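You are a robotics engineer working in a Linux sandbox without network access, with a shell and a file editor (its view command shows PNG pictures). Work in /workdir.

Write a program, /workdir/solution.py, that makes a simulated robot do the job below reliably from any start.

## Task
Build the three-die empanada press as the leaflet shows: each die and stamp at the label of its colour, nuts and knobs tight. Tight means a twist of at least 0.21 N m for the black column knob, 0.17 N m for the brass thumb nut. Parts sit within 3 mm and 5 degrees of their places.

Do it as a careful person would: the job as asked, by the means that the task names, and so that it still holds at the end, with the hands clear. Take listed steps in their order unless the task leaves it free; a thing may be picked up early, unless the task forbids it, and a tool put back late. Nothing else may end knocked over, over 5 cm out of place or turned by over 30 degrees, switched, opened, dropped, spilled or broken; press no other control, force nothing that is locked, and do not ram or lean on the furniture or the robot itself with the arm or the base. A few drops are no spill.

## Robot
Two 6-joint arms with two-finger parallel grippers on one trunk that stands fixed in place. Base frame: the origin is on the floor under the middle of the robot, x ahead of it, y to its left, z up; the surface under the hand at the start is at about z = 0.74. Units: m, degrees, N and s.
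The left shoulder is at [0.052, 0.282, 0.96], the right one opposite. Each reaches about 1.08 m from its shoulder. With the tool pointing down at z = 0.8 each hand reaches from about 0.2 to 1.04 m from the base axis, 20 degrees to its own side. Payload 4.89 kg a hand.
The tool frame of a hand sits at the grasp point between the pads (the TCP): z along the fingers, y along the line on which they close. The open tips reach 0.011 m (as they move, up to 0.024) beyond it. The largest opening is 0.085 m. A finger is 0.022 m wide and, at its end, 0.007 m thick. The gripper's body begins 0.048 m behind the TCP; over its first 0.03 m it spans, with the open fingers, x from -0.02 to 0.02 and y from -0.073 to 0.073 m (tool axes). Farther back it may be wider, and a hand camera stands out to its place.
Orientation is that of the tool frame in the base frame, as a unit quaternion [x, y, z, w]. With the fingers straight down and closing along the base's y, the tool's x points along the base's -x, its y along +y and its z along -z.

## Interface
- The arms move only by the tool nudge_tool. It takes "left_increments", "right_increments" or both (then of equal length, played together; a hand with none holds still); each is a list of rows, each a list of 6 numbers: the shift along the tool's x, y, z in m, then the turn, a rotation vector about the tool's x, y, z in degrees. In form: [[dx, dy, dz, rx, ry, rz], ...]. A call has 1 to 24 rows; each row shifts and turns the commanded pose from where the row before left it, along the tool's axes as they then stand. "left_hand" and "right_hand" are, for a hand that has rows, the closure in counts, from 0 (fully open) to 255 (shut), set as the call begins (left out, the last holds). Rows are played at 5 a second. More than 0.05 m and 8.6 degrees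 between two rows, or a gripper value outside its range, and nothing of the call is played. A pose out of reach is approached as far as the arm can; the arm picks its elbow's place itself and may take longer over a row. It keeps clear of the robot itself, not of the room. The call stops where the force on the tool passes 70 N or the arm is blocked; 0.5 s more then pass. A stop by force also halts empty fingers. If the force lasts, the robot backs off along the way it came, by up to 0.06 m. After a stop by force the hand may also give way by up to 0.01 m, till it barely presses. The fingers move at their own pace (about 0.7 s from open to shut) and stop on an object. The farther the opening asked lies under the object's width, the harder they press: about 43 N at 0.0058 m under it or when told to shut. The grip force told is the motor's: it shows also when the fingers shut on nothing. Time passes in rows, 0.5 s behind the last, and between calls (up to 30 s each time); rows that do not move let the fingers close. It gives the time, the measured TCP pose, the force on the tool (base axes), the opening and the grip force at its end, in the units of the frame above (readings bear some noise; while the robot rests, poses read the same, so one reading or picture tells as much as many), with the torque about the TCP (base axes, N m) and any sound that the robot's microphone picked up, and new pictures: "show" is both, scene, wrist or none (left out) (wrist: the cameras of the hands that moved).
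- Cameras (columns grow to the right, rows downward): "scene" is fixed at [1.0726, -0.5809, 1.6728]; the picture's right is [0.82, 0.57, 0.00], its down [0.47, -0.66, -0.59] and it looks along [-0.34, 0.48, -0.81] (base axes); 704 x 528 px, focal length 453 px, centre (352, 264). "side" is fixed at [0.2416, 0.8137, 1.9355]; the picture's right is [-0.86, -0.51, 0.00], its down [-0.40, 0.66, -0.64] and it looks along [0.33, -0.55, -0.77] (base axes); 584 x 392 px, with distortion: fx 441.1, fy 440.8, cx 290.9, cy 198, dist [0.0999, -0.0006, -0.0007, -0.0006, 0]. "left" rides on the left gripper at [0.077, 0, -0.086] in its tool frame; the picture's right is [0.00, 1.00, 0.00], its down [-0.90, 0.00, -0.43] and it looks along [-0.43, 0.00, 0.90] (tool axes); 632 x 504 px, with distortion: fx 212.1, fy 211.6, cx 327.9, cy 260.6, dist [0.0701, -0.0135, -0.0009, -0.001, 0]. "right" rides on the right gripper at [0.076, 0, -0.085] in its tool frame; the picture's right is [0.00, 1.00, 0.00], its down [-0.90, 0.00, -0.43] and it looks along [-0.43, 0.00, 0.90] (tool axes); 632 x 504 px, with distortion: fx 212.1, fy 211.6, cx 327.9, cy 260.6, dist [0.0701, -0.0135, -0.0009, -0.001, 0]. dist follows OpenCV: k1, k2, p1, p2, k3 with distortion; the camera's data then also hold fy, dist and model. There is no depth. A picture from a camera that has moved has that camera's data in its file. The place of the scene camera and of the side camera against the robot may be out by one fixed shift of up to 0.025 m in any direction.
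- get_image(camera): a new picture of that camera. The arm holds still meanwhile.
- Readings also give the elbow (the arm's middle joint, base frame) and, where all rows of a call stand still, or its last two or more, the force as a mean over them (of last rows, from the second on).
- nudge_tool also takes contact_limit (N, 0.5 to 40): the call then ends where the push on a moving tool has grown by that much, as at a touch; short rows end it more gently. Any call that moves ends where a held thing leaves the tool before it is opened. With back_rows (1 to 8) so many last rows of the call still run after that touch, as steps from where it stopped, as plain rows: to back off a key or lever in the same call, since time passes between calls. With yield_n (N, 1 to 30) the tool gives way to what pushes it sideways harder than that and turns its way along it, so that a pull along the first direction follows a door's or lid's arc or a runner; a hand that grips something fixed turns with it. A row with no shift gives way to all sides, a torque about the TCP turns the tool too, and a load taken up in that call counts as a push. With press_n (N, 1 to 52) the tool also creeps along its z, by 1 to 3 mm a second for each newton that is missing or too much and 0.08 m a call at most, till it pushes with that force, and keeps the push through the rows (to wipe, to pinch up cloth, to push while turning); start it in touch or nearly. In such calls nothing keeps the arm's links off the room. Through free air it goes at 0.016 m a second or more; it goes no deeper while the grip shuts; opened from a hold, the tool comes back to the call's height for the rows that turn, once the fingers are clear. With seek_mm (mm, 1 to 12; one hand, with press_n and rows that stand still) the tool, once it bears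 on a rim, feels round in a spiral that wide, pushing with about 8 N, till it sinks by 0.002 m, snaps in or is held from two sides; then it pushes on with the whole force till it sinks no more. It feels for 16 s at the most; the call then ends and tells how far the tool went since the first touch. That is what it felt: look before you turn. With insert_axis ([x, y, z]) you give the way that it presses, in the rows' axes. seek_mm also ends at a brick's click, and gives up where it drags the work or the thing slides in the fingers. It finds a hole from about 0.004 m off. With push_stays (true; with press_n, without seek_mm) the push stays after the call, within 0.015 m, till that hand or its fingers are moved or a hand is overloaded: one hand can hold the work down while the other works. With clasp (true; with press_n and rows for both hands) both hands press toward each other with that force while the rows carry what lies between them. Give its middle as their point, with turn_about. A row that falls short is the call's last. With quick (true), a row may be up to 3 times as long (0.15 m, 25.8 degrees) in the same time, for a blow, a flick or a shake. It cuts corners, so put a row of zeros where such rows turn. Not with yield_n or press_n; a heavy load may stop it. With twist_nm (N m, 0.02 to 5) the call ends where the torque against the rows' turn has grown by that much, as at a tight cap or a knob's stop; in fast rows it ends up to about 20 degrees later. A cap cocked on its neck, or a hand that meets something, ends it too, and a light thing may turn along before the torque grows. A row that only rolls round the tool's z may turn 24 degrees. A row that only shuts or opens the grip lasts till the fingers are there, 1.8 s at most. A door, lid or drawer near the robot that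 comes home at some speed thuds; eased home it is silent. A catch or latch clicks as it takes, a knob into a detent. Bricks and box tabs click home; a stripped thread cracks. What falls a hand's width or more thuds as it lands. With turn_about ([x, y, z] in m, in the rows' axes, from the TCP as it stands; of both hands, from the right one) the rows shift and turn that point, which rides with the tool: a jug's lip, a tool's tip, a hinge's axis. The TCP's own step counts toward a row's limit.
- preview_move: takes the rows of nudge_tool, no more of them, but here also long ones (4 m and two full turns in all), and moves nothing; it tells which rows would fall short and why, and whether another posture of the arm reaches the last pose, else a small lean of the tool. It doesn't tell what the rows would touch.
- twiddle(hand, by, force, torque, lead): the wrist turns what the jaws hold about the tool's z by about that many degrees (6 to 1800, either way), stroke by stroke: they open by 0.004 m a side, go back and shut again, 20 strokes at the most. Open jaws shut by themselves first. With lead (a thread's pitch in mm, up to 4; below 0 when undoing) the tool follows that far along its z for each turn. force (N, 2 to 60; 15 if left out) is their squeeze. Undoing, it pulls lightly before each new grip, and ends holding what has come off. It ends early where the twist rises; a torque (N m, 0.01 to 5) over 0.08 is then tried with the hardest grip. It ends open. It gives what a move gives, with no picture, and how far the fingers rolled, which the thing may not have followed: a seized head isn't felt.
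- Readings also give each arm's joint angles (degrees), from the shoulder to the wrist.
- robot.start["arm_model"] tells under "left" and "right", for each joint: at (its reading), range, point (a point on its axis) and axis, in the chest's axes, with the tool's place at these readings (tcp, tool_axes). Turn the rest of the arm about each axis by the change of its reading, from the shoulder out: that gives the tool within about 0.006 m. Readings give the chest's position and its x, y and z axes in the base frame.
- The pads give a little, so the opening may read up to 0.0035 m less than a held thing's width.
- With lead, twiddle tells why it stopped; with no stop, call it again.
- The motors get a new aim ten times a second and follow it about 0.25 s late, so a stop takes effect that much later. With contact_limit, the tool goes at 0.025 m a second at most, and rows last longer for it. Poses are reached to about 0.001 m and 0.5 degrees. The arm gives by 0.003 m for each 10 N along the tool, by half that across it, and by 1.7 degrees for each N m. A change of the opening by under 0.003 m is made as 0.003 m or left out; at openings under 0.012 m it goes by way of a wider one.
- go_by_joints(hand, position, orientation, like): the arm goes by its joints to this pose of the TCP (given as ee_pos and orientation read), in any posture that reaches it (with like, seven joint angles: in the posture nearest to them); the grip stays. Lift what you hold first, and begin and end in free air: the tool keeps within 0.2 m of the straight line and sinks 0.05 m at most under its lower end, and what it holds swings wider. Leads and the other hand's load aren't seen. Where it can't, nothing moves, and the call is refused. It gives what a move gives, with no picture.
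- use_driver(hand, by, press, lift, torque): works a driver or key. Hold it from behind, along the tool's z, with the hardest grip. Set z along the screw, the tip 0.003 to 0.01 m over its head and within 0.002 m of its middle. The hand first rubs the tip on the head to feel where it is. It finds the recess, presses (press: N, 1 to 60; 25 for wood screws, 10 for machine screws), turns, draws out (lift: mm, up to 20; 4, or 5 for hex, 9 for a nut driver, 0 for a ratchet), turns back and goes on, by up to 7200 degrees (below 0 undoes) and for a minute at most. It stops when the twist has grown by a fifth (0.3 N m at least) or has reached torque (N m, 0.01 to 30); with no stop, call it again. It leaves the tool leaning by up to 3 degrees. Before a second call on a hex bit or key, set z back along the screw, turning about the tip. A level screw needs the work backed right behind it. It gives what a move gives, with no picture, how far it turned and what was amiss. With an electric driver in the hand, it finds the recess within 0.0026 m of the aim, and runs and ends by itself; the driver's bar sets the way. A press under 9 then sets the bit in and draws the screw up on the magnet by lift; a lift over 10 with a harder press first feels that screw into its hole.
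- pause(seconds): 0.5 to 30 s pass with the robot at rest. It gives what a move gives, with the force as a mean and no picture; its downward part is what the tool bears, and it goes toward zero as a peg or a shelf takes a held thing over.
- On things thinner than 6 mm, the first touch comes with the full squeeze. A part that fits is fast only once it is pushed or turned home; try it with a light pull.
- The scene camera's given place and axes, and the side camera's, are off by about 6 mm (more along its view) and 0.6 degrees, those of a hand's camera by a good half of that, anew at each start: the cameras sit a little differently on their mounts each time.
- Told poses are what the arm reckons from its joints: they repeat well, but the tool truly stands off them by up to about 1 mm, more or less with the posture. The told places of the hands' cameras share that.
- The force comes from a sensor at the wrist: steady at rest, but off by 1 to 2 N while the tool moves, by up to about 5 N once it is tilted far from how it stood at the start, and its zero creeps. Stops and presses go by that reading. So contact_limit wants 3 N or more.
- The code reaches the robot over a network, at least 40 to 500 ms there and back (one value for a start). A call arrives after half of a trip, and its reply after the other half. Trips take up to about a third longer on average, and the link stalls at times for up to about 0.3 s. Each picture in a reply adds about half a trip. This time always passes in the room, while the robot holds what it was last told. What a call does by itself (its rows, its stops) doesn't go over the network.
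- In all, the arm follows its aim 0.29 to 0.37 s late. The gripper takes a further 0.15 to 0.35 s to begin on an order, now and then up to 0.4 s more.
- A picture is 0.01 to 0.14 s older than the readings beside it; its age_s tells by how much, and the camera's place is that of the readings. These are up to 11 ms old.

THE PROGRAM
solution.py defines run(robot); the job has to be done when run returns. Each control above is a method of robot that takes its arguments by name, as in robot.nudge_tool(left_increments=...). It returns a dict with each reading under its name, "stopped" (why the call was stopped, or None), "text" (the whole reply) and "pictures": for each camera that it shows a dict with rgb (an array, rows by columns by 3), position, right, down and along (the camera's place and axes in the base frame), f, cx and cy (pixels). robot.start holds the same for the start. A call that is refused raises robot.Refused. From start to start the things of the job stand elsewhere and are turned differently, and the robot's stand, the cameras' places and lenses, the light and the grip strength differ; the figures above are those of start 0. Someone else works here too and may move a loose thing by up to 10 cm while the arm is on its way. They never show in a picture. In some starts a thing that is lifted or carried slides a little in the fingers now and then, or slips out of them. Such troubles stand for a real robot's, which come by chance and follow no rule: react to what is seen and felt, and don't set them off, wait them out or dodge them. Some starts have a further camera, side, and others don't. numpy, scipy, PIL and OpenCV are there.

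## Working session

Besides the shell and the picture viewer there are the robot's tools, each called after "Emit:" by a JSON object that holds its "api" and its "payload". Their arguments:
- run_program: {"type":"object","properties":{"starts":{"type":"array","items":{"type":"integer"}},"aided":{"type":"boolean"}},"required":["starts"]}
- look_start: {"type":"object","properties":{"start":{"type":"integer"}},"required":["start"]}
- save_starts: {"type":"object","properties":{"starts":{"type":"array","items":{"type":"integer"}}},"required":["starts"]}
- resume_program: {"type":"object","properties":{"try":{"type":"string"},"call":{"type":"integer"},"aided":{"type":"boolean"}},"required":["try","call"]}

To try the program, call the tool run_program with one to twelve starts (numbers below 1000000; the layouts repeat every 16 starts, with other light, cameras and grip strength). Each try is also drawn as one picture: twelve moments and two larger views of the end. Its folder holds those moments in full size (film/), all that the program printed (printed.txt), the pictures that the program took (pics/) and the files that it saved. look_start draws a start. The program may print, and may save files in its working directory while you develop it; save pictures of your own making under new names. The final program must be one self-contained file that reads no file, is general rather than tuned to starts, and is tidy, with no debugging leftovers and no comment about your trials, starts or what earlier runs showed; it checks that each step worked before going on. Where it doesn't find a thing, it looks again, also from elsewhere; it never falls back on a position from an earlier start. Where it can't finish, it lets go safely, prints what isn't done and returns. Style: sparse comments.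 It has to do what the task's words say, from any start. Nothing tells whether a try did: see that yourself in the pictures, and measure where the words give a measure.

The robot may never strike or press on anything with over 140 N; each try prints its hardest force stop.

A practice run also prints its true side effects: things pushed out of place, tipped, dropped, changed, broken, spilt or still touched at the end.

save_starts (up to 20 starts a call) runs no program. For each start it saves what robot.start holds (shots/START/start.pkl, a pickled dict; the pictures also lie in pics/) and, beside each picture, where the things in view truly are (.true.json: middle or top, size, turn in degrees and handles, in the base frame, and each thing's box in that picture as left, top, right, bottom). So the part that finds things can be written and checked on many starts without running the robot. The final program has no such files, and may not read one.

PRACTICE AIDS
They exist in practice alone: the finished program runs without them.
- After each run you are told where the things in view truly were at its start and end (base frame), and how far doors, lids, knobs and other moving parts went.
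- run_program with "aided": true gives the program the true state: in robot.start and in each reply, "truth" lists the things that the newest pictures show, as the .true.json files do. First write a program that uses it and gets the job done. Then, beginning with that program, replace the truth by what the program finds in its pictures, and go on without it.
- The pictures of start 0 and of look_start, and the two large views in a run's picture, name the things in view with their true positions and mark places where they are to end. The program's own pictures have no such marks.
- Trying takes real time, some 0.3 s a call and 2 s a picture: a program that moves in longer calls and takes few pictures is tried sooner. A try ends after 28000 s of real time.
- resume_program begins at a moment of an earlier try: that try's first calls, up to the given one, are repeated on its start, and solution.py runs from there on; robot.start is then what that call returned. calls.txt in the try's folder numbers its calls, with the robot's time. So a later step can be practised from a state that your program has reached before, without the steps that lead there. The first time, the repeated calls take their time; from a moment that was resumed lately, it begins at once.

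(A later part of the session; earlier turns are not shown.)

```bash
cd /workdir; wc -l src/*.py; ls dev; cat dev/mk.sh; cat dev/hook.py
```

```text
   163 src/a_geo.py
   192 src/b_models.py
   238 src/c_vision.py
   171 src/c_world.py
   195 src/c_x_strays.py
   132 src/d_arm.py
   271 src/e_plan.py
   419 src/f_job.py
   162 src/f_more.py
   130 src/g_steps.py
  2073 total
ba0.py
ba1.py
bases.pkl
cal0.npy
cal6.pkl
cam.py
cfg.json
col0.py
dry.py
e1.py
e2.py
e3.py
ed.py
fake.py
hook.py
kin.py
leaflets.pkl
lib0.py
lib1.py
lib2.py
m1.py
mk.sh
mont.py
off.py
s_drops.py
s_hand.py
s_hit.py
s_knob.py
s_t.py
s_tq.py
samp.py
t1.py
t2.py
t_id.py
t_id.sh
t_show.py
vis0.py
#!/bin/bash
# usage: mk.sh '<cfg json>'
cd /workdir; echo "${1:-{\}}" > dev/cfg.json; cat src/[a-z]_*.py dev/hook.py > solution.py; python3 -c "import ast;ast.parse(open('solution.py').read())"; cat dev/cfg.json


# ---- development hooks (not part of the final program)
import pickle, os, time, traceback, glob, json
CFG=json.load(open('/workdir/dev/cfg.json'))
def fmt(w):
    if isinstance(w,np.ndarray): return '['+' '.join('%.4g'%round(float(x),3 if np.abs(w).max()<1.2 and len(w)==2 else 2 if np.abs(w).max()<1 else 1) for x in w.ravel())+']'
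    if isinstance(w,(float,np.floating)): return '%.2f'%w
    if isinstance(w,tuple): return '('+','.join(fmt(x) for x in w)+')'
    return str(w)
N=[0];LOG=[None]
def _note(self,*w):
    LOG[0].write('%d %.0f '%(N[0],self.link.reply['time'])+' '.join(fmt(x) for x in w)+'\n');LOG[0].flush()
Handler.note=_note
_call=Link.call
def call(self,control,**a):
    r=_call(self,control,**a);N[0]+=1
    ex=[l for l in r['text'].split('\n') if not l.startswith(('left_','right_','chest','time','left joints','right joints')) and 'changed by as much as was asked' not in l]
    if ex: LOG[0].write('%d    ! %s\n'%(N[0],' | '.join(ex)[:230]))
    return r
Link.call=call
_view=Arm.view
def view(self):
    v=_view(self);os.makedirs('v',exist_ok=True)
    pic=dict(self.link.reply['pictures'][self.name]);cv2.imwrite('v/%03d.png'%N[0],np.asarray(pic.pop('rgb'))[...,2::-1])
    room=JOB[0].room
    pickle.dump(dict(truth=self.link.reply.get('truth'),pic=pic,tool=v.tool,opening=v.opening,mount=self.mount.copy(),arm=self.name,in_hand=self.in_hand,held=self.held and self.held.kind,parts=[(p.kind,p.T,p.colour,p.fitted) for p in room.others()]),open('v/%03d.pkl'%N[0],'wb'))
    return v
Arm.view=view
JOB=[None]
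def dump(job,name):
    r=job.room
    st=dict(n=N[0],step=job.index,flav=job.flavours,table=r.table,base=r.base.T,bench=r.bench,leaflet=r.leaflets[0].T,spots=r.spots,parts=[{k:v for k,v in p.__dict__.items() if k!='shape'} for p in r.parts],
      arms=[dict(mount=a.mount,frames=a.frames,parked=a.parked,aim=a.aim,flipped=a.flipped) for a in job.arms])
    pickle.dump(st,open('state_%03d.pkl'%N[0],'wb'))
def restore(job,st):
    r=job.room;job.flavours=st['flav'];r.table=st['table'];r.base=Part('base',st['base']);r.base.fitted=True;r.bench=st['bench'];r.leaflets=[Part('leaflet',st['leaflet'],fitted=True)];r.spots=st['spots']
    for d in st['parts']:
        p=Part(d['kind'],d['T']);p.__dict__.update(d);r.parts.append(p)
    for a,d in zip(job.arms,st['arms']): a.__dict__.update(d)
    N[0]=st['n'];job.index=st['step']-CFG.get('back',0)
def _done(self,name):
    self.index+=1;self.note('DONE',name,'cpu %.0f'%time.process_time());dump(self,name)
    if name==CFG.get('until'): raise KeyboardInterrupt
Job.done=_done
if CFG.get('noscrew'): Fitter.screw=lambda self,part,*a:None
def run(robot):
    LOG[0]=open('log.txt','w');job=JOB[0]=Job(robot);job.index=0
    if robot.start['time']>0:
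        best=None
        for f in glob.glob('/workdir/runs/*/state_*.pkl'):
            st=pickle.load(open(f,'rb'))
            d=sum(np.linalg.norm(a['aim'][:3,3]-b.tool[:3,3]) for a,b in zip(st['arms'],job.arms))
            if any(f.startswith('/workdir/runs/%s/state_%03d'%tuple(x)) for x in CFG.get('resume',[])) and (best is None or d<best[0]): best=(d,st,f)
        restore(job,best[1]);job.note('resumed',best[2],best[0])
    try:
        if CFG.get('script'): exec(open('/workdir/dev/'+CFG['script']).read(),dict(globals(),job=job,robot=robot))
        else: job.build(job.index)
    except KeyboardInterrupt: pass
    except Exception:
        LOG[0].write(traceback.format_exc()[-900:]);print(traceback.format_exc()[-200:])
    LOG[0].close()
```

```bash
cd /workdir; cat src/a_geo.py src/b_models.py
```

```text
"""Assembles the three-die empanada press, guided by the two hand cameras and the wrist force."""
import contextlib
import functools
import itertools
import math

import cv2
import numpy as np
from scipy.ndimage import gaussian_filter, label as label_patches, map_coordinates
from scipy.spatial.distance import cdist
from scipy.spatial.transform import Rotation

MM = 0.001
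UP = np.array([0.0, 0.0, 1.0])


class Failed(Exception):
    """A step did not work out; it may be tried again."""


# ---------------------------------------------------------------- frames

def rx(deg):
    c, s = math.cos(math.radians(deg)), math.sin(math.radians(deg))
    return np.array([[1, 0, 0], [0, c, -s], [0, s, c]])


def ry(deg):
    c, s = math.cos(math.radians(deg)), math.sin(math.radians(deg))
    return np.array([[c, 0, s], [0, 1, 0], [-s, 0, c]])


def rz(deg):
    c, s = math.cos(math.radians(deg)), math.sin(math.radians(deg))
    return np.array([[c, -s, 0], [s, c, 0], [0, 0, 1]])


def from_rotvec(v):
    return cv2.Rodrigues(np.array(v, float))[0]


def rotvec(R):
    return Rotation.from_matrix(R).as_rotvec()


def pose(p=(0, 0, 0), R=None):
    T = np.eye(4)
    T[:3, 3] = p
    if R is not None:
        T[:3, :3] = R
    return T


def inverse(T):
    return pose(-T[:3, :3].T @ T[:3, 3], T[:3, :3].T)


def apply(T, points):
    return np.asarray(points) @ T[:3, :3].T + T[:3, 3]


def shifted(T, d):
    return pose(T[:3, 3] + d, T[:3, :3])


def turned(T, R, centre):
    return pose(centre + R @ (T[:3, 3] - centre), R @ T[:3, :3])


def spun(T, deg, centre):
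    return turned(T, rz(deg), centre)


def between(A, B, step, turn):
    """Poses from just after A up to B, no more than a step and a turn (degrees) apart."""
    d, v = B[:3, 3] - A[:3, 3], rotvec(A[:3, :3].T @ B[:3, :3])
    n = max(1, math.ceil(max(np.linalg.norm(d) / step, math.degrees(np.linalg.norm(v)) / turn) - 1e-6))
    return [pose(A[:3, 3] + d * k / n, A[:3, :3] @ from_rotvec(v * k / n)) for k in range(1, n + 1)]


def wrap(deg, period=360):
    return (deg + period / 2) % period - period / 2


def yaw_of(T):
    return math.degrees(math.atan2(T[1, 0], T[0, 0]))


def tilt_of(T):
    return math.degrees(math.acos(np.clip(T[2, 2], -1, 1)))


def apart(A, B):
    return float(np.linalg.norm(A[:2, 3] - B[:2, 3]))


def tool_axes(heading, lean, spin):
    """Fingers leaning towards a heading. Spin 0 has the camera below the hand, 180 above it."""
    return rz(heading) @ ry(-lean) @ rz(spin) @ np.diag([-1.0, 1.0, -1.0])


# ---------------------------------------------------------------- arm and gripper

JOINT_LOW = np.array([-168, -93, 0, 8, -64, -168, -173.5])
JOINT_HIGH = np.array([168, 110, 0, 162, 271, 168, 173.5])
UPPER_ARM, FOREARM, WRIST_OFFSET, WRIST_LINK, HAND = 0.425, 0.392, 0.134, 0.1, 0.242
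FLIP_TOOL = np.diag([-1.0, 1.0, -1.0])


def shoulder(side):
    return np.array([0.06, 0.42 * side, 0.96])


def joints_for(side, T, flipped=False):
    """Joint angles for a tool pose, or None where it is out of reach."""
    w = T[:3, 3] - HAND * T[:3, 2] - shoulder(side)
    r = math.hypot(w[0], w[1])
    if r < 0.25:
        return None
    pan = math.degrees(math.atan2(w[1], w[0]) + side * math.asin(WRIST_OFFSET / r))
    M = rz(-pan) @ T[:3, :3] @ FLIP_TOOL
    sway = math.degrees(math.asin(max(-1.0, min(1.0, -M[1, 2]))))
    pitch = math.degrees(math.atan2(M[0, 2], M[2, 2]))
    roll = math.degrees(math.atan2(M[1, 0], M[1, 1]))
    if flipped:
        sway, pitch, roll = 180 - sway, pitch + 180, roll + 180
    u = math.sqrt(r * r - WRIST_OFFSET ** 2) - WRIST_LINK * math.cos(math.radians(pitch))
    v = w[2] + WRIST_LINK * math.sin(math.radians(pitch))
    c = (u * u + v * v - UPPER_ARM ** 2 - FOREARM ** 2) / (2 * UPPER_ARM * FOREARM)
    if abs(c) > 1:
        return None
    bend = math.acos(c)
    lift = math.atan2(u, v) - math.atan2(FOREARM * math.sin(bend), UPPER_ARM + FOREARM * c)
    lift, bend = math.degrees(lift), math.degrees(bend)
    q = np.array([-side * pan, lift, 0, bend, (lift + bend - pitch + 76) % 360 - 76,
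                  wrap(90 + side * sway), wrap(side * roll)])
    return q if (q >= JOINT_LOW).all() and (q <= JOINT_HIGH).all() else None


def arm_at(side, q):
    """The tool pose, and balls (x, y, z, radius) that cover the forearm and the wrist."""
    A = rz(-side * q[0])
    B = A @ ry(q[1] + q[3] - q[4])
    R = B @ rx(side * (q[5] - 90)) @ rz(side * q[6]) @ FLIP_TOOL
    elbow = shoulder(side) + A @ ry(q[1])[:, 2] * UPPER_ARM
    forearm_end = elbow + A @ ry(q[1] + q[3])[:, 2] * FOREARM
    knuckle = forearm_end - side * WRIST_OFFSET * A[:, 1]
    wrist = knuckle + WRIST_LINK * B[:, 0]
    chain = [(elbow, forearm_end, 0.05), (forearm_end + side * 0.02 * A[:, 1], knuckle, 0.046),
             (knuckle - 0.03 * B[:, 0], wrist, 0.047), (wrist - 0.02 * R[:, 2], wrist + 0.11 * R[:, 2], 0.046)]
    f = np.linspace(0, 1, 6)[:, None]
    balls = np.vstack([np.c_[a + (b - a) * f, np.full(6, r)] for a, b, r in chain])
    return pose(wrist + HAND * R[:, 2], R), balls


def tip_reach(opening):
    """How far the finger tips lie beyond the TCP."""
    return math.sqrt(0.0575 ** 2 - (opening / 2 - 0.0057) ** 2) - 0.033


def counts(opening):
    return int(np.clip(round(255 * (1 - opening / 0.085)), 0, 255))


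# ---------------------------------------------------------------- shapes of the parts

def rectangle(w, h, x=0.0, y=0.0):
    return np.array([[-w, -h], [w, -h], [w, h], [-w, h]]) / 2 + [x, y]


def circle(diameter, x=0.0, y=0.0, n=24):
    a = np.arange(n) * 2 * np.pi / n
    return np.c_[np.cos(a), np.sin(a)] * diameter / 2 / math.cos(math.pi / n) + [x, y]


def mirrored(half):
    return np.array(half + [(-x, y) for x, y in reversed(half)], float)


def outline(polygon, coarseness=1.0):
    """Points along a polygon, with their tangents and outward normals."""
    points, tangents = [], []
    for a, b in zip(polygon, np.roll(polygon, -1, 0)):
        length = np.linalg.norm(b - a)
        n = max(1, round(min(length / (3.5 * MM), math.sqrt(length / (0.3 * MM))) / coarseness))
        points += [a + (b - a) * (k + 0.5) / n for k in range(n)]
        tangents += [(b - a) / length] * n
    tangents = np.array(tangents)
    return np.array(points), tangents, tangents[:, ::-1] * [1, -1]


def with_z(xy, z):
    return np.c_[xy, np.full(len(xy), z)]


class Prism:
    """An upright convex prism, given in mm. The upright edges of a smooth one show only in its outline."""

    def __init__(self, polygon, z0, z1, seen=True, smooth=False):
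        self.polygon, self.z0, self.z1, self.seen = np.array(polygon) * MM, z0 * MM, z1 * MM, seen
        self.smooth = smooth or len(polygon) > 8
        side = np.roll(self.polygon, -1, 0) - self.polygon
        self.normals = side[:, ::-1] * [1, -1] / np.linalg.norm(side, axis=1, keepdims=True)
        self.planes = np.vstack([with_z(self.normals, 0), UP, -UP])
        self.offsets = np.r_[(self.normals * self.polygon).sum(1), self.z1, -self.z0]
        self.corners = np.vstack([with_z(self.polygon, self.z0), with_z(self.polygon, self.z1)])
        self.low, self.high = self.corners.min(0), self.corners.max(0)

    def edges(self):
        """Rows of: point, tangent, the normals of the two faces that meet there, and whether they crease."""
        p, t, n = outline(self.polygon)
        rows = [np.c_[with_z(p, z), with_z(t, 0), with_z(n, 0), np.tile(face, (len(p), 1)), np.ones(len(p))]
                for z, face in ((self.z1, UP), (self.z0, -UP))]
        count = max(2, min(8, round((self.z1 - self.z0) / (4 * MM))))
        m = len(self.polygon)
        for k in range(count):
            z = self.z0 + (self.z1 - self.z0) * (k + 0.5) / count
            rows.append(np.c_[with_z(self.polygon, z), np.tile(UP, (m, 1)), with_z(self.normals, 0),
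                              with_z(np.roll(self.normals, 1, 0), 0), np.full(m, not self.smooth)])
        return np.vstack(rows)

    def hides(self, points, eye, margin):
        """Which of the points lie behind this prism, grown by the margin, as seen from the eye."""
        gap = self.offsets + margin - points @ self.planes.T
        rate = (eye - points) @ self.planes.T
        t = gap / np.where(np.abs(rate) < 1e-12, 1e-12, rate)
        enter = np.where(rate < 0, t, 0).max(1)
        leave = np.where(rate >= 0, t, 1).min(1)
        return leave > np.maximum(enter, 0)

    def ranges(self, eye, rays):
        """How far the rays go from the eye before they meet this prism."""
        rate = rays @ np.float32(self.planes.T)
        t = np.float32(self.offsets - self.planes @ eye) / np.where(np.abs(rate) < 1e-9, 1e-9, rate)
        enter = np.where(rate < 0, t, 0).max(-1)
        return np.where(np.where(rate >= 0, t, 9).min(-1) > enter, enter, np.inf)

    def distance(self, points):
        flat = (points[:, :2] @ self.normals.T - self.offsets[:-2]).max(1)
        if not self.smooth:
            box = np.maximum(self.low[:2] - points[:, :2], points[:, :2] - self.high[:2])
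            flat = np.where((box > 0).all(1), np.hypot(box[:, 0], box[:, 1]), flat)
        tall = np.maximum(self.z0 - points[:, 2], points[:, 2] - self.z1)
        return np.where((flat > 0) & (tall > 0), np.hypot(flat, tall), np.maximum(flat, tall))


class Shape:
    """Prisms, the first being the main body, and outlines (marks) on its top face."""

    def __init__(self, prisms, marks=(), period=360, bore=None):
        self.prisms, self.period = prisms, period
        body = prisms[0]
        self.top, self.height = body.z1, max(p.z1 for p in prisms)
        self.marks = [np.array(m) * MM for m in marks]
        rows = [p.edges() for p in prisms if p.seen]
        for p, t, _ in map(outline, self.marks):
            rows.append(np.c_[with_z(p, self.top), with_z(t, 0), np.tile([0, 0, 1, 0, 0, 1, 1], (len(p), 1))])
        if bore:
            p, t, _ = outline(circle(bore, n=20) * MM)
            rows.append(np.c_[with_z(p, 0), with_z(t, 0), np.tile([0, 0, -1, 0, 0, -1, 1], (len(p), 1))])
        self.edges = np.vstack(rows)
        self.corners = np.vstack([p.corners for p in prisms])
        self.radius = float(np.linalg.norm(self.corners[:, :2], axis=1).max())
        self.centre = np.array([0, 0, self.height / 2])
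        face = outline(body.polygon)
        self.face = with_z(face[0] - 3 * MM * face[2], self.top)
        e = body.edges()
        e = e[np.random.default_rng(0).permutation(len(e))[:110]]
        outwards = e[:, 6:9] + e[:, 9:12]
        self.skin = np.c_[e[:, :3], outwards / np.linalg.norm(outwards, axis=1, keepdims=True)]

    def edges_seen(self, eye):
        e = self.edges
        a, b = (((eye - e[:, :3]) * e[:, k:k + 3]).sum(1) > 0 for k in (6, 9))
        e = e[(a != b) | (a & b & (e[:, 12] > 0))]
        if len(self.prisms) > 1:
            e = e[~np.any([p.hides(e[:, :3], eye, -0.3 * MM) for p in self.prisms], 0)]
        return e[:, :3], e[:, 3:6]


STATIONS = (-80 * MM, 0.0, 80 * MM)
COLUMNS = (-145 * MM, 145 * MM)
STUDS = (-40 * MM, 40 * MM)
PLATEN_Z = 68 * MM
SHAPES = {
    'die': Shape([Prism(rectangle(76, 48), 0, 20)],
                 [mirrored([(6.3, -11.5), (17.5, -6.6), (25.3, 2), (28, 13.3), (25.6, 17.4)])]),
    'pad': Shape([Prism(mirrored([(6, -13.3), (17, -8.5), (24.2, 0.2), (26.6, 10.3), (25, 13.5)]), 0, 12)]),
    'spring': Shape([Prism(circle(22), 0, 55)], period=0),
    'platen': Shape([Prism(rectangle(320, 54), 3.5, 14)] + [Prism(circle(5.7, x, n=12), 14, 47) for x in (-40, 40)],
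                    [circle(16.8, -145, n=16), circle(12.8, 145, n=16), [(-125, 0), (-115, -22), (-105, 0)]]
                    + [rectangle(17.8, 17.8, x) for x in (-80, 0, 80)]),
    'collar': Shape([Prism(circle(26), 0, 9)], [circle(8.6, n=12)], period=0),
    'knob': Shape([Prism(circle(30), 7, 22), Prism(circle(17), 0, 7, seen=False)], period=0),
    'stamp': Shape([Prism(circle(28), 22, 34), Prism(rectangle(15, 15), 0, 22, seen=False)], period=0),
    'shank': Shape([Prism(rectangle(14.9, 14.9), 0.5, 22, smooth=True), Prism(circle(28), 22, 34, seen=False)],
                   period=90),
    'bar': Shape([Prism(rectangle(196, 24), 0, 10)], [circle(7.6, x, n=12) for x in (-40, 40)], period=180),
    'nut': Shape([Prism(circle(22.7), 5, 19), Prism(circle(15), 0, 5, seen=False)], period=0),
    'base': Shape([Prism(rectangle(338, 102), 0, 18)]
                  + [Prism(circle(d, x), 18, 83) for d, x in ((15, -145), (11, 145))]
                  + [Prism(circle(7, x, n=12), 83, 103) for x in (-145, 145)], period=180),
    'leaflet': Shape([Prism([(-3, 0), (340, 0), (167, 340)], -222, 222)]),
}
# Parts whose underside shows when they have tipped over.
WHOLE = {kind: Shape([Prism(p.polygon / MM, p.z0 / MM, p.z1 / MM) for p in SHAPES[kind].prisms], period=0, bore=bore)
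         for kind, bore in (('knob', 7.6), ('nut', 6), ('stamp', None))}
LABELS = [rectangle(60, 14.3, x / MM, -40) * MM for x in STATIONS]

# Carries prisms whose outline is drawn in y and z, and whose height runs along x.
SIDEWAYS = pose(R=np.array([[0.0, 0, 1], [1, 0, 0], [0, 1, 0]]))


def finger_prisms(opening):
    """The gripper as prisms, beginning with the two finger tips."""
    w, t = opening / 2 / MM, tip_reach(opening) / MM
    pieces = [([(w, t), (w, t - 38), (w + 15, t - 38), (w + 7.5, t)], 11),
              ([(w + 2, t - 37), (w + 2, t - 52), (w + 31, t - 64), (w + 29, t - 52), (w + 15, t - 30)], 14),
              ([(w + 1, t - 42), (7, -60), (7, -74), (w + 14, -74), (w + 14, t - 42)], 20),
              ([(w + 12, t - 39), (w + 31, t - 58), (62 + w / 4, -72), (60, -88), (20, -88)], 14)]
    prisms = [Prism(cv2.convexHull(np.float32(points) * np.float32([side, 1]))[:, 0].astype(float), -half, half)
              for points, half in pieces for side in (1, -1)]
    return prisms + [Prism(rectangle(76, 38, 0, -115), -38, 38), Prism(rectangle(70, 48, 0, -72), -20, 20),
                     Prism(rectangle(34, 38, 0, -101), -55, -30)]


@functools.lru_cache(maxsize=None)
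def hand_balls(opening_mm):
    """Balls that cover the gripper and its camera, as rows (x, y, z, radius) in the tool frame."""
    balls = [[0.075, y, -0.102, 0.03] for y in (-0.015, 0.015)] + [[0.045, 0, -0.115, 0.025]]
    for k, prism in enumerate(finger_prisms(opening_mm * MM)):
        step, radius = (5.6 * MM, 0) if k < 2 else (10 * MM, 3 * MM)
        ring = np.vstack([np.linspace(a, b, math.ceil(np.linalg.norm(b - a) / step), endpoint=False)
                          for a, b in zip(prism.polygon, np.roll(prism.polygon, -1, 0))])
        for x in np.linspace(prism.z0, prism.z1, math.ceil((prism.z1 - prism.z0) / step) + 1):
            balls += [[x, y, z, radius] for y, z in ring]
    return np.array(balls)


class Part:
    def __init__(self, kind, T, colour=None, fitted=False):
        self.kind, self.shape, self.T, self.colour = kind, SHAPES[kind], T, colour
        self.fitted, self.lost, self.squared, self.turned = fitted, False, False, 0.0

    @property
    def centre(self):
        return apply(self.T, self.shape.centre)

    @property
    def corners(self):
        return apply(self.T, self.shape.corners)

    def __str__(self):
        return f'{self.colour} {self.kind}' if self.colour else self.kind
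```

```bash
cd /workdir; cat src/c_vision.py src/c_world.py
```

```text
# ---------------------------------------------------------------- pictures

TABLE_Z = 0.74
BENCH_LOW, BENCH_HIGH = np.array([0.52, -0.68]), np.array([1.16, 0.74])
BENCH_GRID = with_z(np.mgrid[0.62:0.95:0.012, -0.45:0.5:0.012].reshape(2, -1).T, TABLE_Z)


def sample(image, uv):
    uv = uv.astype(np.float32)
    if uv.ndim == 2:
        return sample(image, uv[None])[0]
    return cv2.remap(image, uv[..., 0], uv[..., 1], cv2.INTER_LINEAR, borderMode=cv2.BORDER_REPLICATE)


@functools.lru_cache(maxsize=None)
def pixel_rays(size, lens, dist):
    fx, fy, cx, cy = lens
    uv = np.float32(np.indices(size)[::-1].reshape(2, -1).T)
    xy = cv2.undistortPoints(uv[:, None], np.array([[fx, 0, cx], [0, fy, cy], [0, 0, 1]]), np.array(dist, float))
    rays = with_z(xy[:, 0], 1).reshape(*size, 3)
    return np.float32(rays / np.linalg.norm(rays, axis=2, keepdims=True))


def hidden(points, eye, parts):
    behind = np.zeros(len(points), bool)
    for part in parts:
        to = inverse(part.T)
        for prism in part.shape.prisms:
            behind |= prism.hides(apply(to, points), apply(to, eye), -0.3 * MM if part.fitted else MM)
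    return behind


class View:
    """A hand camera's picture. `mount` corrects the camera's told place and axes, and is shared by its views."""

    def __init__(self, picture, tool, opening, mount):
        self.rgb = np.asarray(picture['rgb'])[..., :3]
        self.image = cv2.GaussianBlur(self.rgb.astype(np.float32), (0, 0), 0.6)
        u, _, v = np.linalg.svd(np.array([picture['right'], picture['down'], picture['along']], float).T)
        self.told = pose(picture['position'], u @ v)
        self.focal = np.array([picture['f'], picture.get('fy', picture['f'])])
        self.middle = np.array([picture['cx'], picture['cy']])
        self.dist = picture.get('dist', [0] * 5)
        self.tool, self.opening, self.mount = tool, opening, mount
        self.fingers = finger_prisms(opening)
        self.free = np.zeros(self.rgb.shape[:2], np.uint8)
        self.free[5:-5, 5:-5] = 1
        for prism in self.fingers:
            corners = apply(inverse(self.camera) @ tool @ SIDEWAYS, prism.corners)
            uv = self.pixels(corners[corners[:, 2] > 0.008])
            cv2.fillConvexPoly(self.free, cv2.convexHull(np.int32(uv)), 0)
        self.free = cv2.erode(self.free, np.ones((13, 13), np.uint8)).astype(np.float32)
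        uv = self.project(BENCH_GRID)
        colours = sample(self.image, uv)[sample(self.free, uv) > 0.99]
        self.table = np.median(colours if len(colours) > 20 else self.image[self.free > 0], axis=0)

    @property
    def camera(self):
        return self.told @ pose(self.mount[:3], from_rotvec(self.mount[3:]))

    def pixels(self, q):
        z = np.maximum(q[..., 2], 1e-3)
        x, y = np.clip(q[..., 0] / z, -2.2, 2.2), np.clip(q[..., 1] / z, -2.2, 2.2)
        k1, k2, p1, p2, k3 = self.dist
        r = np.minimum(x * x + y * y, 4.0)
        g = 1 + r * (k1 + r * (k2 + r * k3))
        xy = np.stack([x * g + 2 * p1 * x * y + p2 * (r + 2 * x * x),
                       y * g + p1 * (r + 2 * y * y) + 2 * p2 * x * y], -1)
        return xy * self.focal.astype(q.dtype) + self.middle.astype(q.dtype)

    def project(self, points):
        return self.pixels(apply(inverse(self.camera), points))

    def shows(self, points, others=(), close=False):
        """Which points are in sight. With `close` they may lie in front of the fingers."""
        eye, uv = self.camera[:3, 3], self.project(points)
        clear = sample(self.free, uv) > 0.99
        if close:
            to = inverse(self.tool @ SIDEWAYS)
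            clear = ~np.any([p.hides(apply(to, points), apply(to, eye), 1.2 * MM) for p in self.fingers], 0)
            clear &= ((uv > 6) & (uv < np.array(self.rgb.shape[1::-1]) - 6)).all(1)
        clear[clear] = ~hidden(points[clear], eye, others)
        return clear

    def depth(self, prism, T):
        """The range to a prism in every pixel."""
        to = inverse(T) @ self.camera
        rays = pixel_rays(self.free.shape, (*self.focal, *self.middle), tuple(self.dist))
        depth, window = np.full(self.free.shape, np.inf, np.float32), np.s_[:, :]
        q = apply(inverse(to), prism.corners)
        if np.ptp(prism.corners, axis=0).max() < 0.1:
            uv = self.pixels(q)
            (x0, y0), (x1, y1) = (np.int32(np.clip(u, 0, 9999)) for u in (uv.min(0) - 5, uv.max(0) + 6))
            window = np.s_[y0:y1, x0:x1]
        if q[:, 2].max() > 0:
            depth[window] = prism.ranges(to[:3, 3], rays[window] @ np.float32(to[:3, :3].T))
        return depth

    def tint(self, rgb):
        """Lightness, red against green and green against blue, all relative to the table."""
        c = np.log((rgb + 10) / (self.table + 10))
        return np.stack([c.mean(-1), c[..., 0] - c[..., 1], c[..., 1] - c[..., 2]], -1)

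    def edges_near(self, points, tangents, reach, weights=None):
        """For each model point: the best edge across it within reach, its normal and its strength."""
        uv = self.project(points)
        along = self.project(points + tangents * 1e-4) - uv
        along /= np.linalg.norm(along, axis=1, keepdims=True) + 1e-12
        normal = along[:, ::-1] * [1, -1]
        steps = np.arange(-reach - 1.0, reach + 1.1, 0.5)
        line = uv[:, None] + steps[None, :, None] * normal[:, None]
        profile = sum(sample(self.image, line + k * along[:, None]) for k in (-1, 0, 1)) / 3
        slope = profile[:, 2:] - profile[:, :-2]
        if weights is None:
            slope = np.linalg.norm(slope, axis=2) * 15 / np.sqrt(profile[:, 1:-1].mean(2) + 60)
        else:
            slope = (slope * weights[:, None]).sum(2)
        steps = steps[2:-2]
        peak = (slope[:, 1:-1] >= slope[:, 2:]) & (slope[:, 1:-1] > slope[:, :-2])
        merit = np.sqrt(np.maximum(slope[:, 1:-1], 0)) * peak * np.exp(-0.7 * (steps / reach) ** 2)
        best, k = merit.argmax(1), np.arange(len(points))
        a, b, c = slope[k, best], slope[k, best + 1], slope[k, best + 2]
        offset = steps[best] + np.clip(0.25 * (a - c) / np.minimum(a - 2 * b + c, -1e-6), -0.5, 0.5)
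        return uv + offset[:, None] * normal, normal, b * (merit.max(1) > 0)


def solve(residuals, x, spread, scale, rounds=3):
    """Robust Gauss-Newton on pixel residuals, with a prior of the given spread around zero."""
    free = np.flatnonzero(spread)
    for _ in range(rounds):
        r, weight = residuals(x)
        J = np.array([(residuals(x + 1e-5 * np.eye(len(x))[k])[0] - r) / 1e-5 for k in free]).T
        weight = weight / (1 + (r / scale) ** 2)
        prior = 1 / spread[free] ** 2
        x = x.copy()
        x[free] -= np.linalg.solve(J.T @ (J * weight[:, None]) + np.diag(prior), J.T @ (weight * r) + prior * x[free])
    return x


def moved(T, x, centre, axes=np.eye(3)):
    return shifted(turned(T, from_rotvec(axes @ x[3:6]), centre), axes @ x[:3])


def trust(strength):
    return np.clip((strength - 4) / 8, 0, 1)


def fit(shape, T, views, spread, others=(), reaches=(4, 2.5, 1.5), close=False, axes=np.eye(3)):
    """Fits a shape's edges to the views. Returns its pose, the share of edges found and how many are in sight."""
    centre, x, spread = apply(T, shape.centre), np.zeros(6), np.array(spread, float)
    sights = []
    for view in views:
        p, t = shape.edges_seen(apply(inverse(T), view.camera[:3, 3]))
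        keep = view.shows(apply(T, p), others, close)
        if keep.sum() >= 8:
            sights.append((view, p[keep], t[keep]))
    if not sights:
        return T, 0.0, 0
    for reach in reaches:
        now = moved(T, x, centre, axes)
        found = [v.edges_near(apply(now, p), t @ now[:3, :3].T, reach) for v, p, t in sights]
        weight = trust(np.concatenate([f[2] for f in found]))

        def residuals(x):
            at = moved(T, x, centre, axes)
            return np.concatenate([((v.project(apply(at, p)) - uv) * n).sum(1)
                                   for (v, p, _), (uv, n, _) in zip(sights, found)]), weight
        x = solve(residuals, x, spread, 0.3 * reach)
    r = residuals(x)[0]
    return moved(T, x, centre, axes), float(np.mean(weight * np.exp(-(r / 1.2) ** 2))), len(r)


def leeway(mm, degrees):
    return np.r_[np.array(mm) * MM, np.radians(degrees)]


def lying_freely(shape):
    return leeway((20, 20, 0), (0, 0, 15 if shape.period else 0))


def tint_of(shape, T, views):
    points = apply(T, shape.face)
    tints = [v.tint(sample(v.image, v.project(points)))[v.shows(points)] for v in views]
    tints = np.vstack(tints)
    return np.median(tints, axis=0) if len(tints) else np.zeros(3)


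class Plane:
    """The views laid over one another on a level plane: the mean edge direction and the mean tint."""
    CELL = 1.8 * MM

    def __init__(self, views, z, low, high):
        self.low = np.array(low)
        xs, ys = (np.arange(a, b, self.CELL) for a, b in zip(low, high))
        points = np.stack(np.broadcast_arrays(xs[None], ys[:, None], z), -1).astype(np.float32)
        total = np.zeros(points.shape[:2], np.float32)
        self.edge, self.tint = total.astype(np.complex64), np.zeros_like(points)
        for view in views:
            q = cv2.transform(points, np.float32(inverse(view.camera)[:3]))
            uv = view.pixels(q).astype(np.float32)
            weight = cv2.erode(sample(view.free, uv), np.ones((3, 3))) * (0.09 / np.maximum((q * q).sum(2), 0.06)) ** 2
            if weight.max() < 0.02:
                continue
            tint = view.tint(sample(view.image, uv))
            gx, gy = (cv2.Sobel(tint, cv2.CV_32F, *d, scale=0.125) for d in ((1, 0), (0, 1)))
            doubled = (gx * gx - gy * gy).sum(2) + 2j * (gx * gy).sum(2)
            self.edge += weight * doubled / (np.abs(doubled) + 0.03 ** 2)
            self.tint += weight[..., None] * tint
            total += weight
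        self.seen = total > 0.04
        self.edge = (self.edge / (total + 0.02)).astype(np.complex64)
        self.tint = (self.tint / (total[..., None] + 0.02)).astype(np.float32)

    def match(self, shape, gate, count):
        """The places (x, y, yaw) where the shape's top face fits best."""
        pieces = [outline(p) for p in [shape.prisms[0].polygon] + shape.marks]
        points, normals = np.vstack([p[0] for p in pieces]), np.vstack([p[2] for p in pieces])
        pad = int(shape.radius / self.CELL) + 2
        edge = np.pad(self.edge, pad)
        stride = 2 if shape.radius > 0.06 else 1
        rows, columns = (stride * k for k in np.nonzero(gate[::stride, ::stride]))
        flat = (rows + pad) * edge.shape[1] + columns + pad
        best, best_yaw = np.full(len(flat), -1.0), np.zeros(len(flat))
        for yaw in np.arange(0, shape.period or 1, math.degrees(3 * MM / shape.radius)):
            R = rz(yaw)[:2, :2]
            cells = np.rint(points @ R.T / self.CELL).astype(int)
            facing = np.conj((normals @ R.T @ [1, 1j]) ** 2).astype(np.complex64)
            score = (edge.ravel()[flat[:, None] + cells[:, 1] * edge.shape[1] + cells[:, 0]] @ facing).real
            best_yaw = np.where(score > best, yaw, best_yaw)
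            best = np.maximum(best, score)
        xy, places = self.low + np.c_[columns, rows] * self.CELL, []
        while len(places) < count and len(best) and best.max() > 0.12 * len(points):
            k = best.argmax()
            places.append((*xy[k], best_yaw[k], best[k] / len(points)))
            best[np.linalg.norm(xy - xy[k], axis=1) < 12 * MM] = -1
        return places


# ---------------------------------------------------------------- finding things

HUES = {'red': 8, 'orange': 50, 'yellow': 76, 'green': 122, 'blue': -128}
LABEL_EDGE = {'red': (1, -0.5, 0), 'yellow': (1, 0, -0.5), 'green': (0, 1, -1)}
STOCK = {'platen': 1, 'bar': 1, 'die': 3, 'pad': 3, 'stamp': 3, 'knob': 2, 'collar': 2, 'nut': 2, 'spring': 2}
FLAVOURS = ('red', 'yellow', 'green')
# Where a fit may start from, against the place that the top face suggests.
SEEDS = {'die': [pose(), pose(R=rz(180))], 'platen': [pose(), pose(R=rz(180))],
         'spring': [pose()] + [pose(7 * MM * rz(a)[:, 0]) for a in range(0, 360, 60)]}


def hue_off(tint, colour):
    return np.abs(wrap(np.degrees(np.arctan2(tint[..., 2], tint[..., 1])) - HUES[colour]))


def flavour_of(tint):
    return min(FLAVOURS, key=lambda c: hue_off(tint, c))


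def could_be(kind, tint):
    """Whether a tint on the top face suits a kind of part."""
    light, vivid = tint[..., 0], np.hypot(tint[..., 1], tint[..., 2])

    def near(colour, degrees):
        return (hue_off(tint, colour) < degrees) & (vivid > 0.16)
    if kind in ('die', 'stamp'):
        return near('red', 24) | near('yellow', 20) | near('green', 26)
    if kind in ('platen', 'pad'):
        return (vivid < 0.4) & (light > (0.03 if kind == 'pad' else -0.9))
    if kind in ('knob', 'spring'):
        return (vivid < 0.45) & (light < (-0.35 if kind == 'knob' else -0.15))
    return {'base': near('green', 40), 'bar': near('blue', 35), 'collar': near('orange', 17),
            'nut': near('yellow', 22)}[kind]


def find_base(views, table):
    shape = SHAPES['base']
    plane = Plane(views, table + shape.top, BENCH_LOW, BENCH_HIGH)
    green = cv2.blur(could_be('base', plane.tint).astype(np.float32), (35, 35))
    places = plane.match(shape, green > 0.7, 1)
    if not places:
        return None
    x, y, yaw, _ = places[0]
    _, T, tints = max((find_labels(plane, pose([x, y, table], rz(yaw + turn))) for turn in (0, 180)),
                      key=lambda found: found[0])
    return T, min(itertools.permutations(FLAVOURS), key=lambda order: sum(map(hue_off, tints, order)))


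def find_labels(plane, T):
    """Shifts the base to where its labels stand out most. Returns their contrast, that pose and their tints."""
    shifts = np.mgrid[-24:25:1.5, -24:25:1.5].reshape(2, -1).T * MM
    p, _, n = map(np.vstack, zip(*(outline(label) for label in LABELS)))
    inside, outside = (sample(plane.tint, (apply(T, with_z(p + d * MM * n, 0))[:, :2] + shifts[:, None] - plane.low)
                              / plane.CELL)[..., 1:] for d in (-2.5, 2.5))
    ground = np.median(outside, axis=1, keepdims=True)
    contrast = (np.linalg.norm(inside - ground, axis=2) - np.linalg.norm(outside - ground, axis=2)).mean(1)
    best = contrast.argmax()
    tints = [np.r_[0, np.median(part, axis=0)] for part in np.split(inside[best], len(LABELS))]
    return contrast[best], shifted(T, np.r_[shifts[best], 0]), tints


def calibrate(views, T, order, height_doubt):
    """Fits one camera's mount, and the base as that arm reckons it, to the labels."""
    shape, mount = SHAPES['base'], views[0].mount
    pieces = [outline(label, 0.4) for label in LABELS]
    points = with_z(np.vstack([p[0] for p in pieces]), shape.top + 0.5 * MM)
    tangents = with_z(np.vstack([p[1] for p in pieces]), 0)
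    weights = np.vstack([np.tile(LABEL_EDGE[c], (len(p[0]), 1)) for c, p in zip(order, pieces)])
    spread = np.r_[[6 * MM] * 3, [0.01] * 3, 0.02, 0.02, height_doubt, 0, 0, 0.1]
    x, base = np.r_[mount, np.zeros(6)], Part('base', T, fitted=True)
    for reach in (8, 8, 6, 4, 3, 2, 2):
        base.T = now = moved(T, x[6:], T[:3, 3])
        found = []
        for view in views:
            keep = view.shows(apply(now, points), [base])
            if keep.sum() > 20:
                p = points[keep]
                found.append((view, p, *view.edges_near(apply(now, p), tangents[keep] @ now[:3, :3].T, reach,
                                                        weights[keep])))
        if len(found) < 3:
            raise Failed('the labels of the base are not in sight')
        weight = trust(np.concatenate([f[4] for f in found]))

        def residuals(x):
            mount[:] = x[:6]
            at = moved(T, x[6:], T[:3, 3])
            return np.concatenate([((v.project(apply(at, p)) - uv) * n).sum(1) for v, p, uv, n, _ in found]), weight
        x = solve(residuals, x, spread, reach / 6)
    if np.median(np.abs(residuals(x)[0])) > 0.6 or np.abs(mount[:3]).max() > 0.02:
        raise Failed('the pictures of the labels do not agree')
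    return moved(T, x[6:], T[:3, 3])


def largest_patch(plane, mask):
    """The convex outline of the mask's largest patch, thin lines and specks left out."""
    mask = cv2.morphologyEx(np.uint8(mask & plane.seen), cv2.MORPH_OPEN, np.ones((11, 11), np.uint8))
    if not mask.any():
        raise Failed('the table and the leaflet are not in sight')
    _, labels, stats, _ = cv2.connectedComponentsWithStats(cv2.dilate(mask, np.ones((15, 15), np.uint8)))
    cells = np.argwhere((labels == 1 + stats[1:, cv2.CC_STAT_AREA].argmax()) & (mask > 0))[:, ::-1]
    return cv2.approxPolyDP(cv2.convexHull(np.float32(plane.low + cells * Plane.CELL)), 4 * MM, True)[:, 0]


def find_bench(views, base):
    """The outline of the plain table top, and the leaflet that stands behind the base."""
    ground = Plane(views, base[2, 3], BENCH_LOW, BENCH_HIGH)
    light, vivid = ground.tint[..., 0], np.hypot(ground.tint[..., 1], ground.tint[..., 2])
    bench = largest_patch(ground, (vivid < 0.07) & (np.abs(light + 0.1) < 0.45))
    cells = np.indices(light.shape)[::-1].reshape(2, -1).T
    x, y, _ = apply(inverse(base), with_z(ground.low + cells * Plane.CELL, 0)).T.reshape(3, *light.shape)
    behind = (y > 0.05) & (y < 0.2) & (np.abs(x) < 0.45)
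    paper = largest_patch(ground, behind & (vivid > 0.09) & (hue_off(ground.tint, 'orange') < 40) & (light > -0.6))
    sides = np.roll(paper, -1, 0) - paper
    k = (sides @ base[:2, 0]).argmax()
    foot = pose(np.r_[paper[k] + sides[k] / 2, base[2, 3]], rz(math.degrees(math.atan2(sides[k, 1], sides[k, 0]))))
    return bench, Part('leaflet', foot @ SIDEWAYS, fitted=True)


def inside(polygon, xy):
    return cv2.pointPolygonTest(polygon, (float(xy[0]), float(xy[1])), True)


def footprint(part, margin=0.0):
    xy = part.corners[:, None, :2] + circle(2 * margin, n=8)
    return cv2.convexHull(np.float32(xy.reshape(-1, 2) / MM))


def clash(a, b, margin=0.0):
    """Whether the footprints of two parts come nearer than the margin."""
    if apart(a.T, b.T) > a.shape.radius + b.shape.radius + a.shape.height + b.shape.height + margin:
        return False
    return cv2.intersectConvexConvex(footprint(a, margin), footprint(b))[0] > 25


def nearest_views(shape, T, views, count=4):
    near = sorted(views, key=lambda v: np.linalg.norm(v.camera[:3, 3] - T[:3, 3]))
    return list(itertools.islice((v for v in near if v.shows(apply(T, shape.face)).mean() > 0.5), count))


def detect(wanted, views, table, known, low=BENCH_LOW, high=BENCH_HIGH):
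    """Finds upright parts on the table, as many of each kind as wanted, clear of the known ones."""
    ground = Plane(views, table, low, high)
    plain = (np.hypot(ground.tint[..., 1], ground.tint[..., 2]) < 0.13) & (np.abs(ground.tint[..., 0] + 0.2) < 0.55)
    seen = cv2.blur(ground.seen.astype(np.float32), (61, 61))
    on_table = cv2.blur((plain & ground.seen).astype(np.float32), (61, 61)) > 0.4 * seen
    places = []
    for kind, count in wanted.items():
        shape = SHAPES[kind]
        plane = Plane(views, table + shape.top, low, high)
        gate = on_table & (cv2.blur(np.abs(plane.edge), (21, 21)) > 0.08)
        window = int(0.7 * np.ptp(shape.prisms[0].polygon[:, 1]) / Plane.CELL) | 1
        gate &= cv2.blur(could_be(kind, plane.tint).astype(np.float32), (window, window)) > 0.45
        places += [(merit, kind, pose([x, y, table], rz(yaw)))
                   for x, y, yaw, merit in plane.match(shape, gate, 4 * count + 6)]
    found = []
    for merit, kind, T in sorted(places, key=lambda p: -p[0]):
        shape, part = SHAPES[kind], Part(kind, T)
        if sum(p.kind == kind for p in found) == wanted[kind] or any(clash(part, p) for p in known + found):
            continue
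        near = nearest_views(shape, T, views)
        part.T, share, _ = max((fit(shape, T @ seed, near, lying_freely(shape), known + found)
                                for seed in SEEDS.get(kind, [pose()])), key=lambda f: f[1])
        tint = tint_of(shape, part.T, near)
        part.info = (merit, share, tint)
        if share < 0.55 or share + merit < (0.9 if kind == 'spring' else 1.15) or not could_be(kind, tint):
            continue
        if kind in ('die', 'stamp'):
            part.colour = flavour_of(tint)
        found.append(part)
    return found
```

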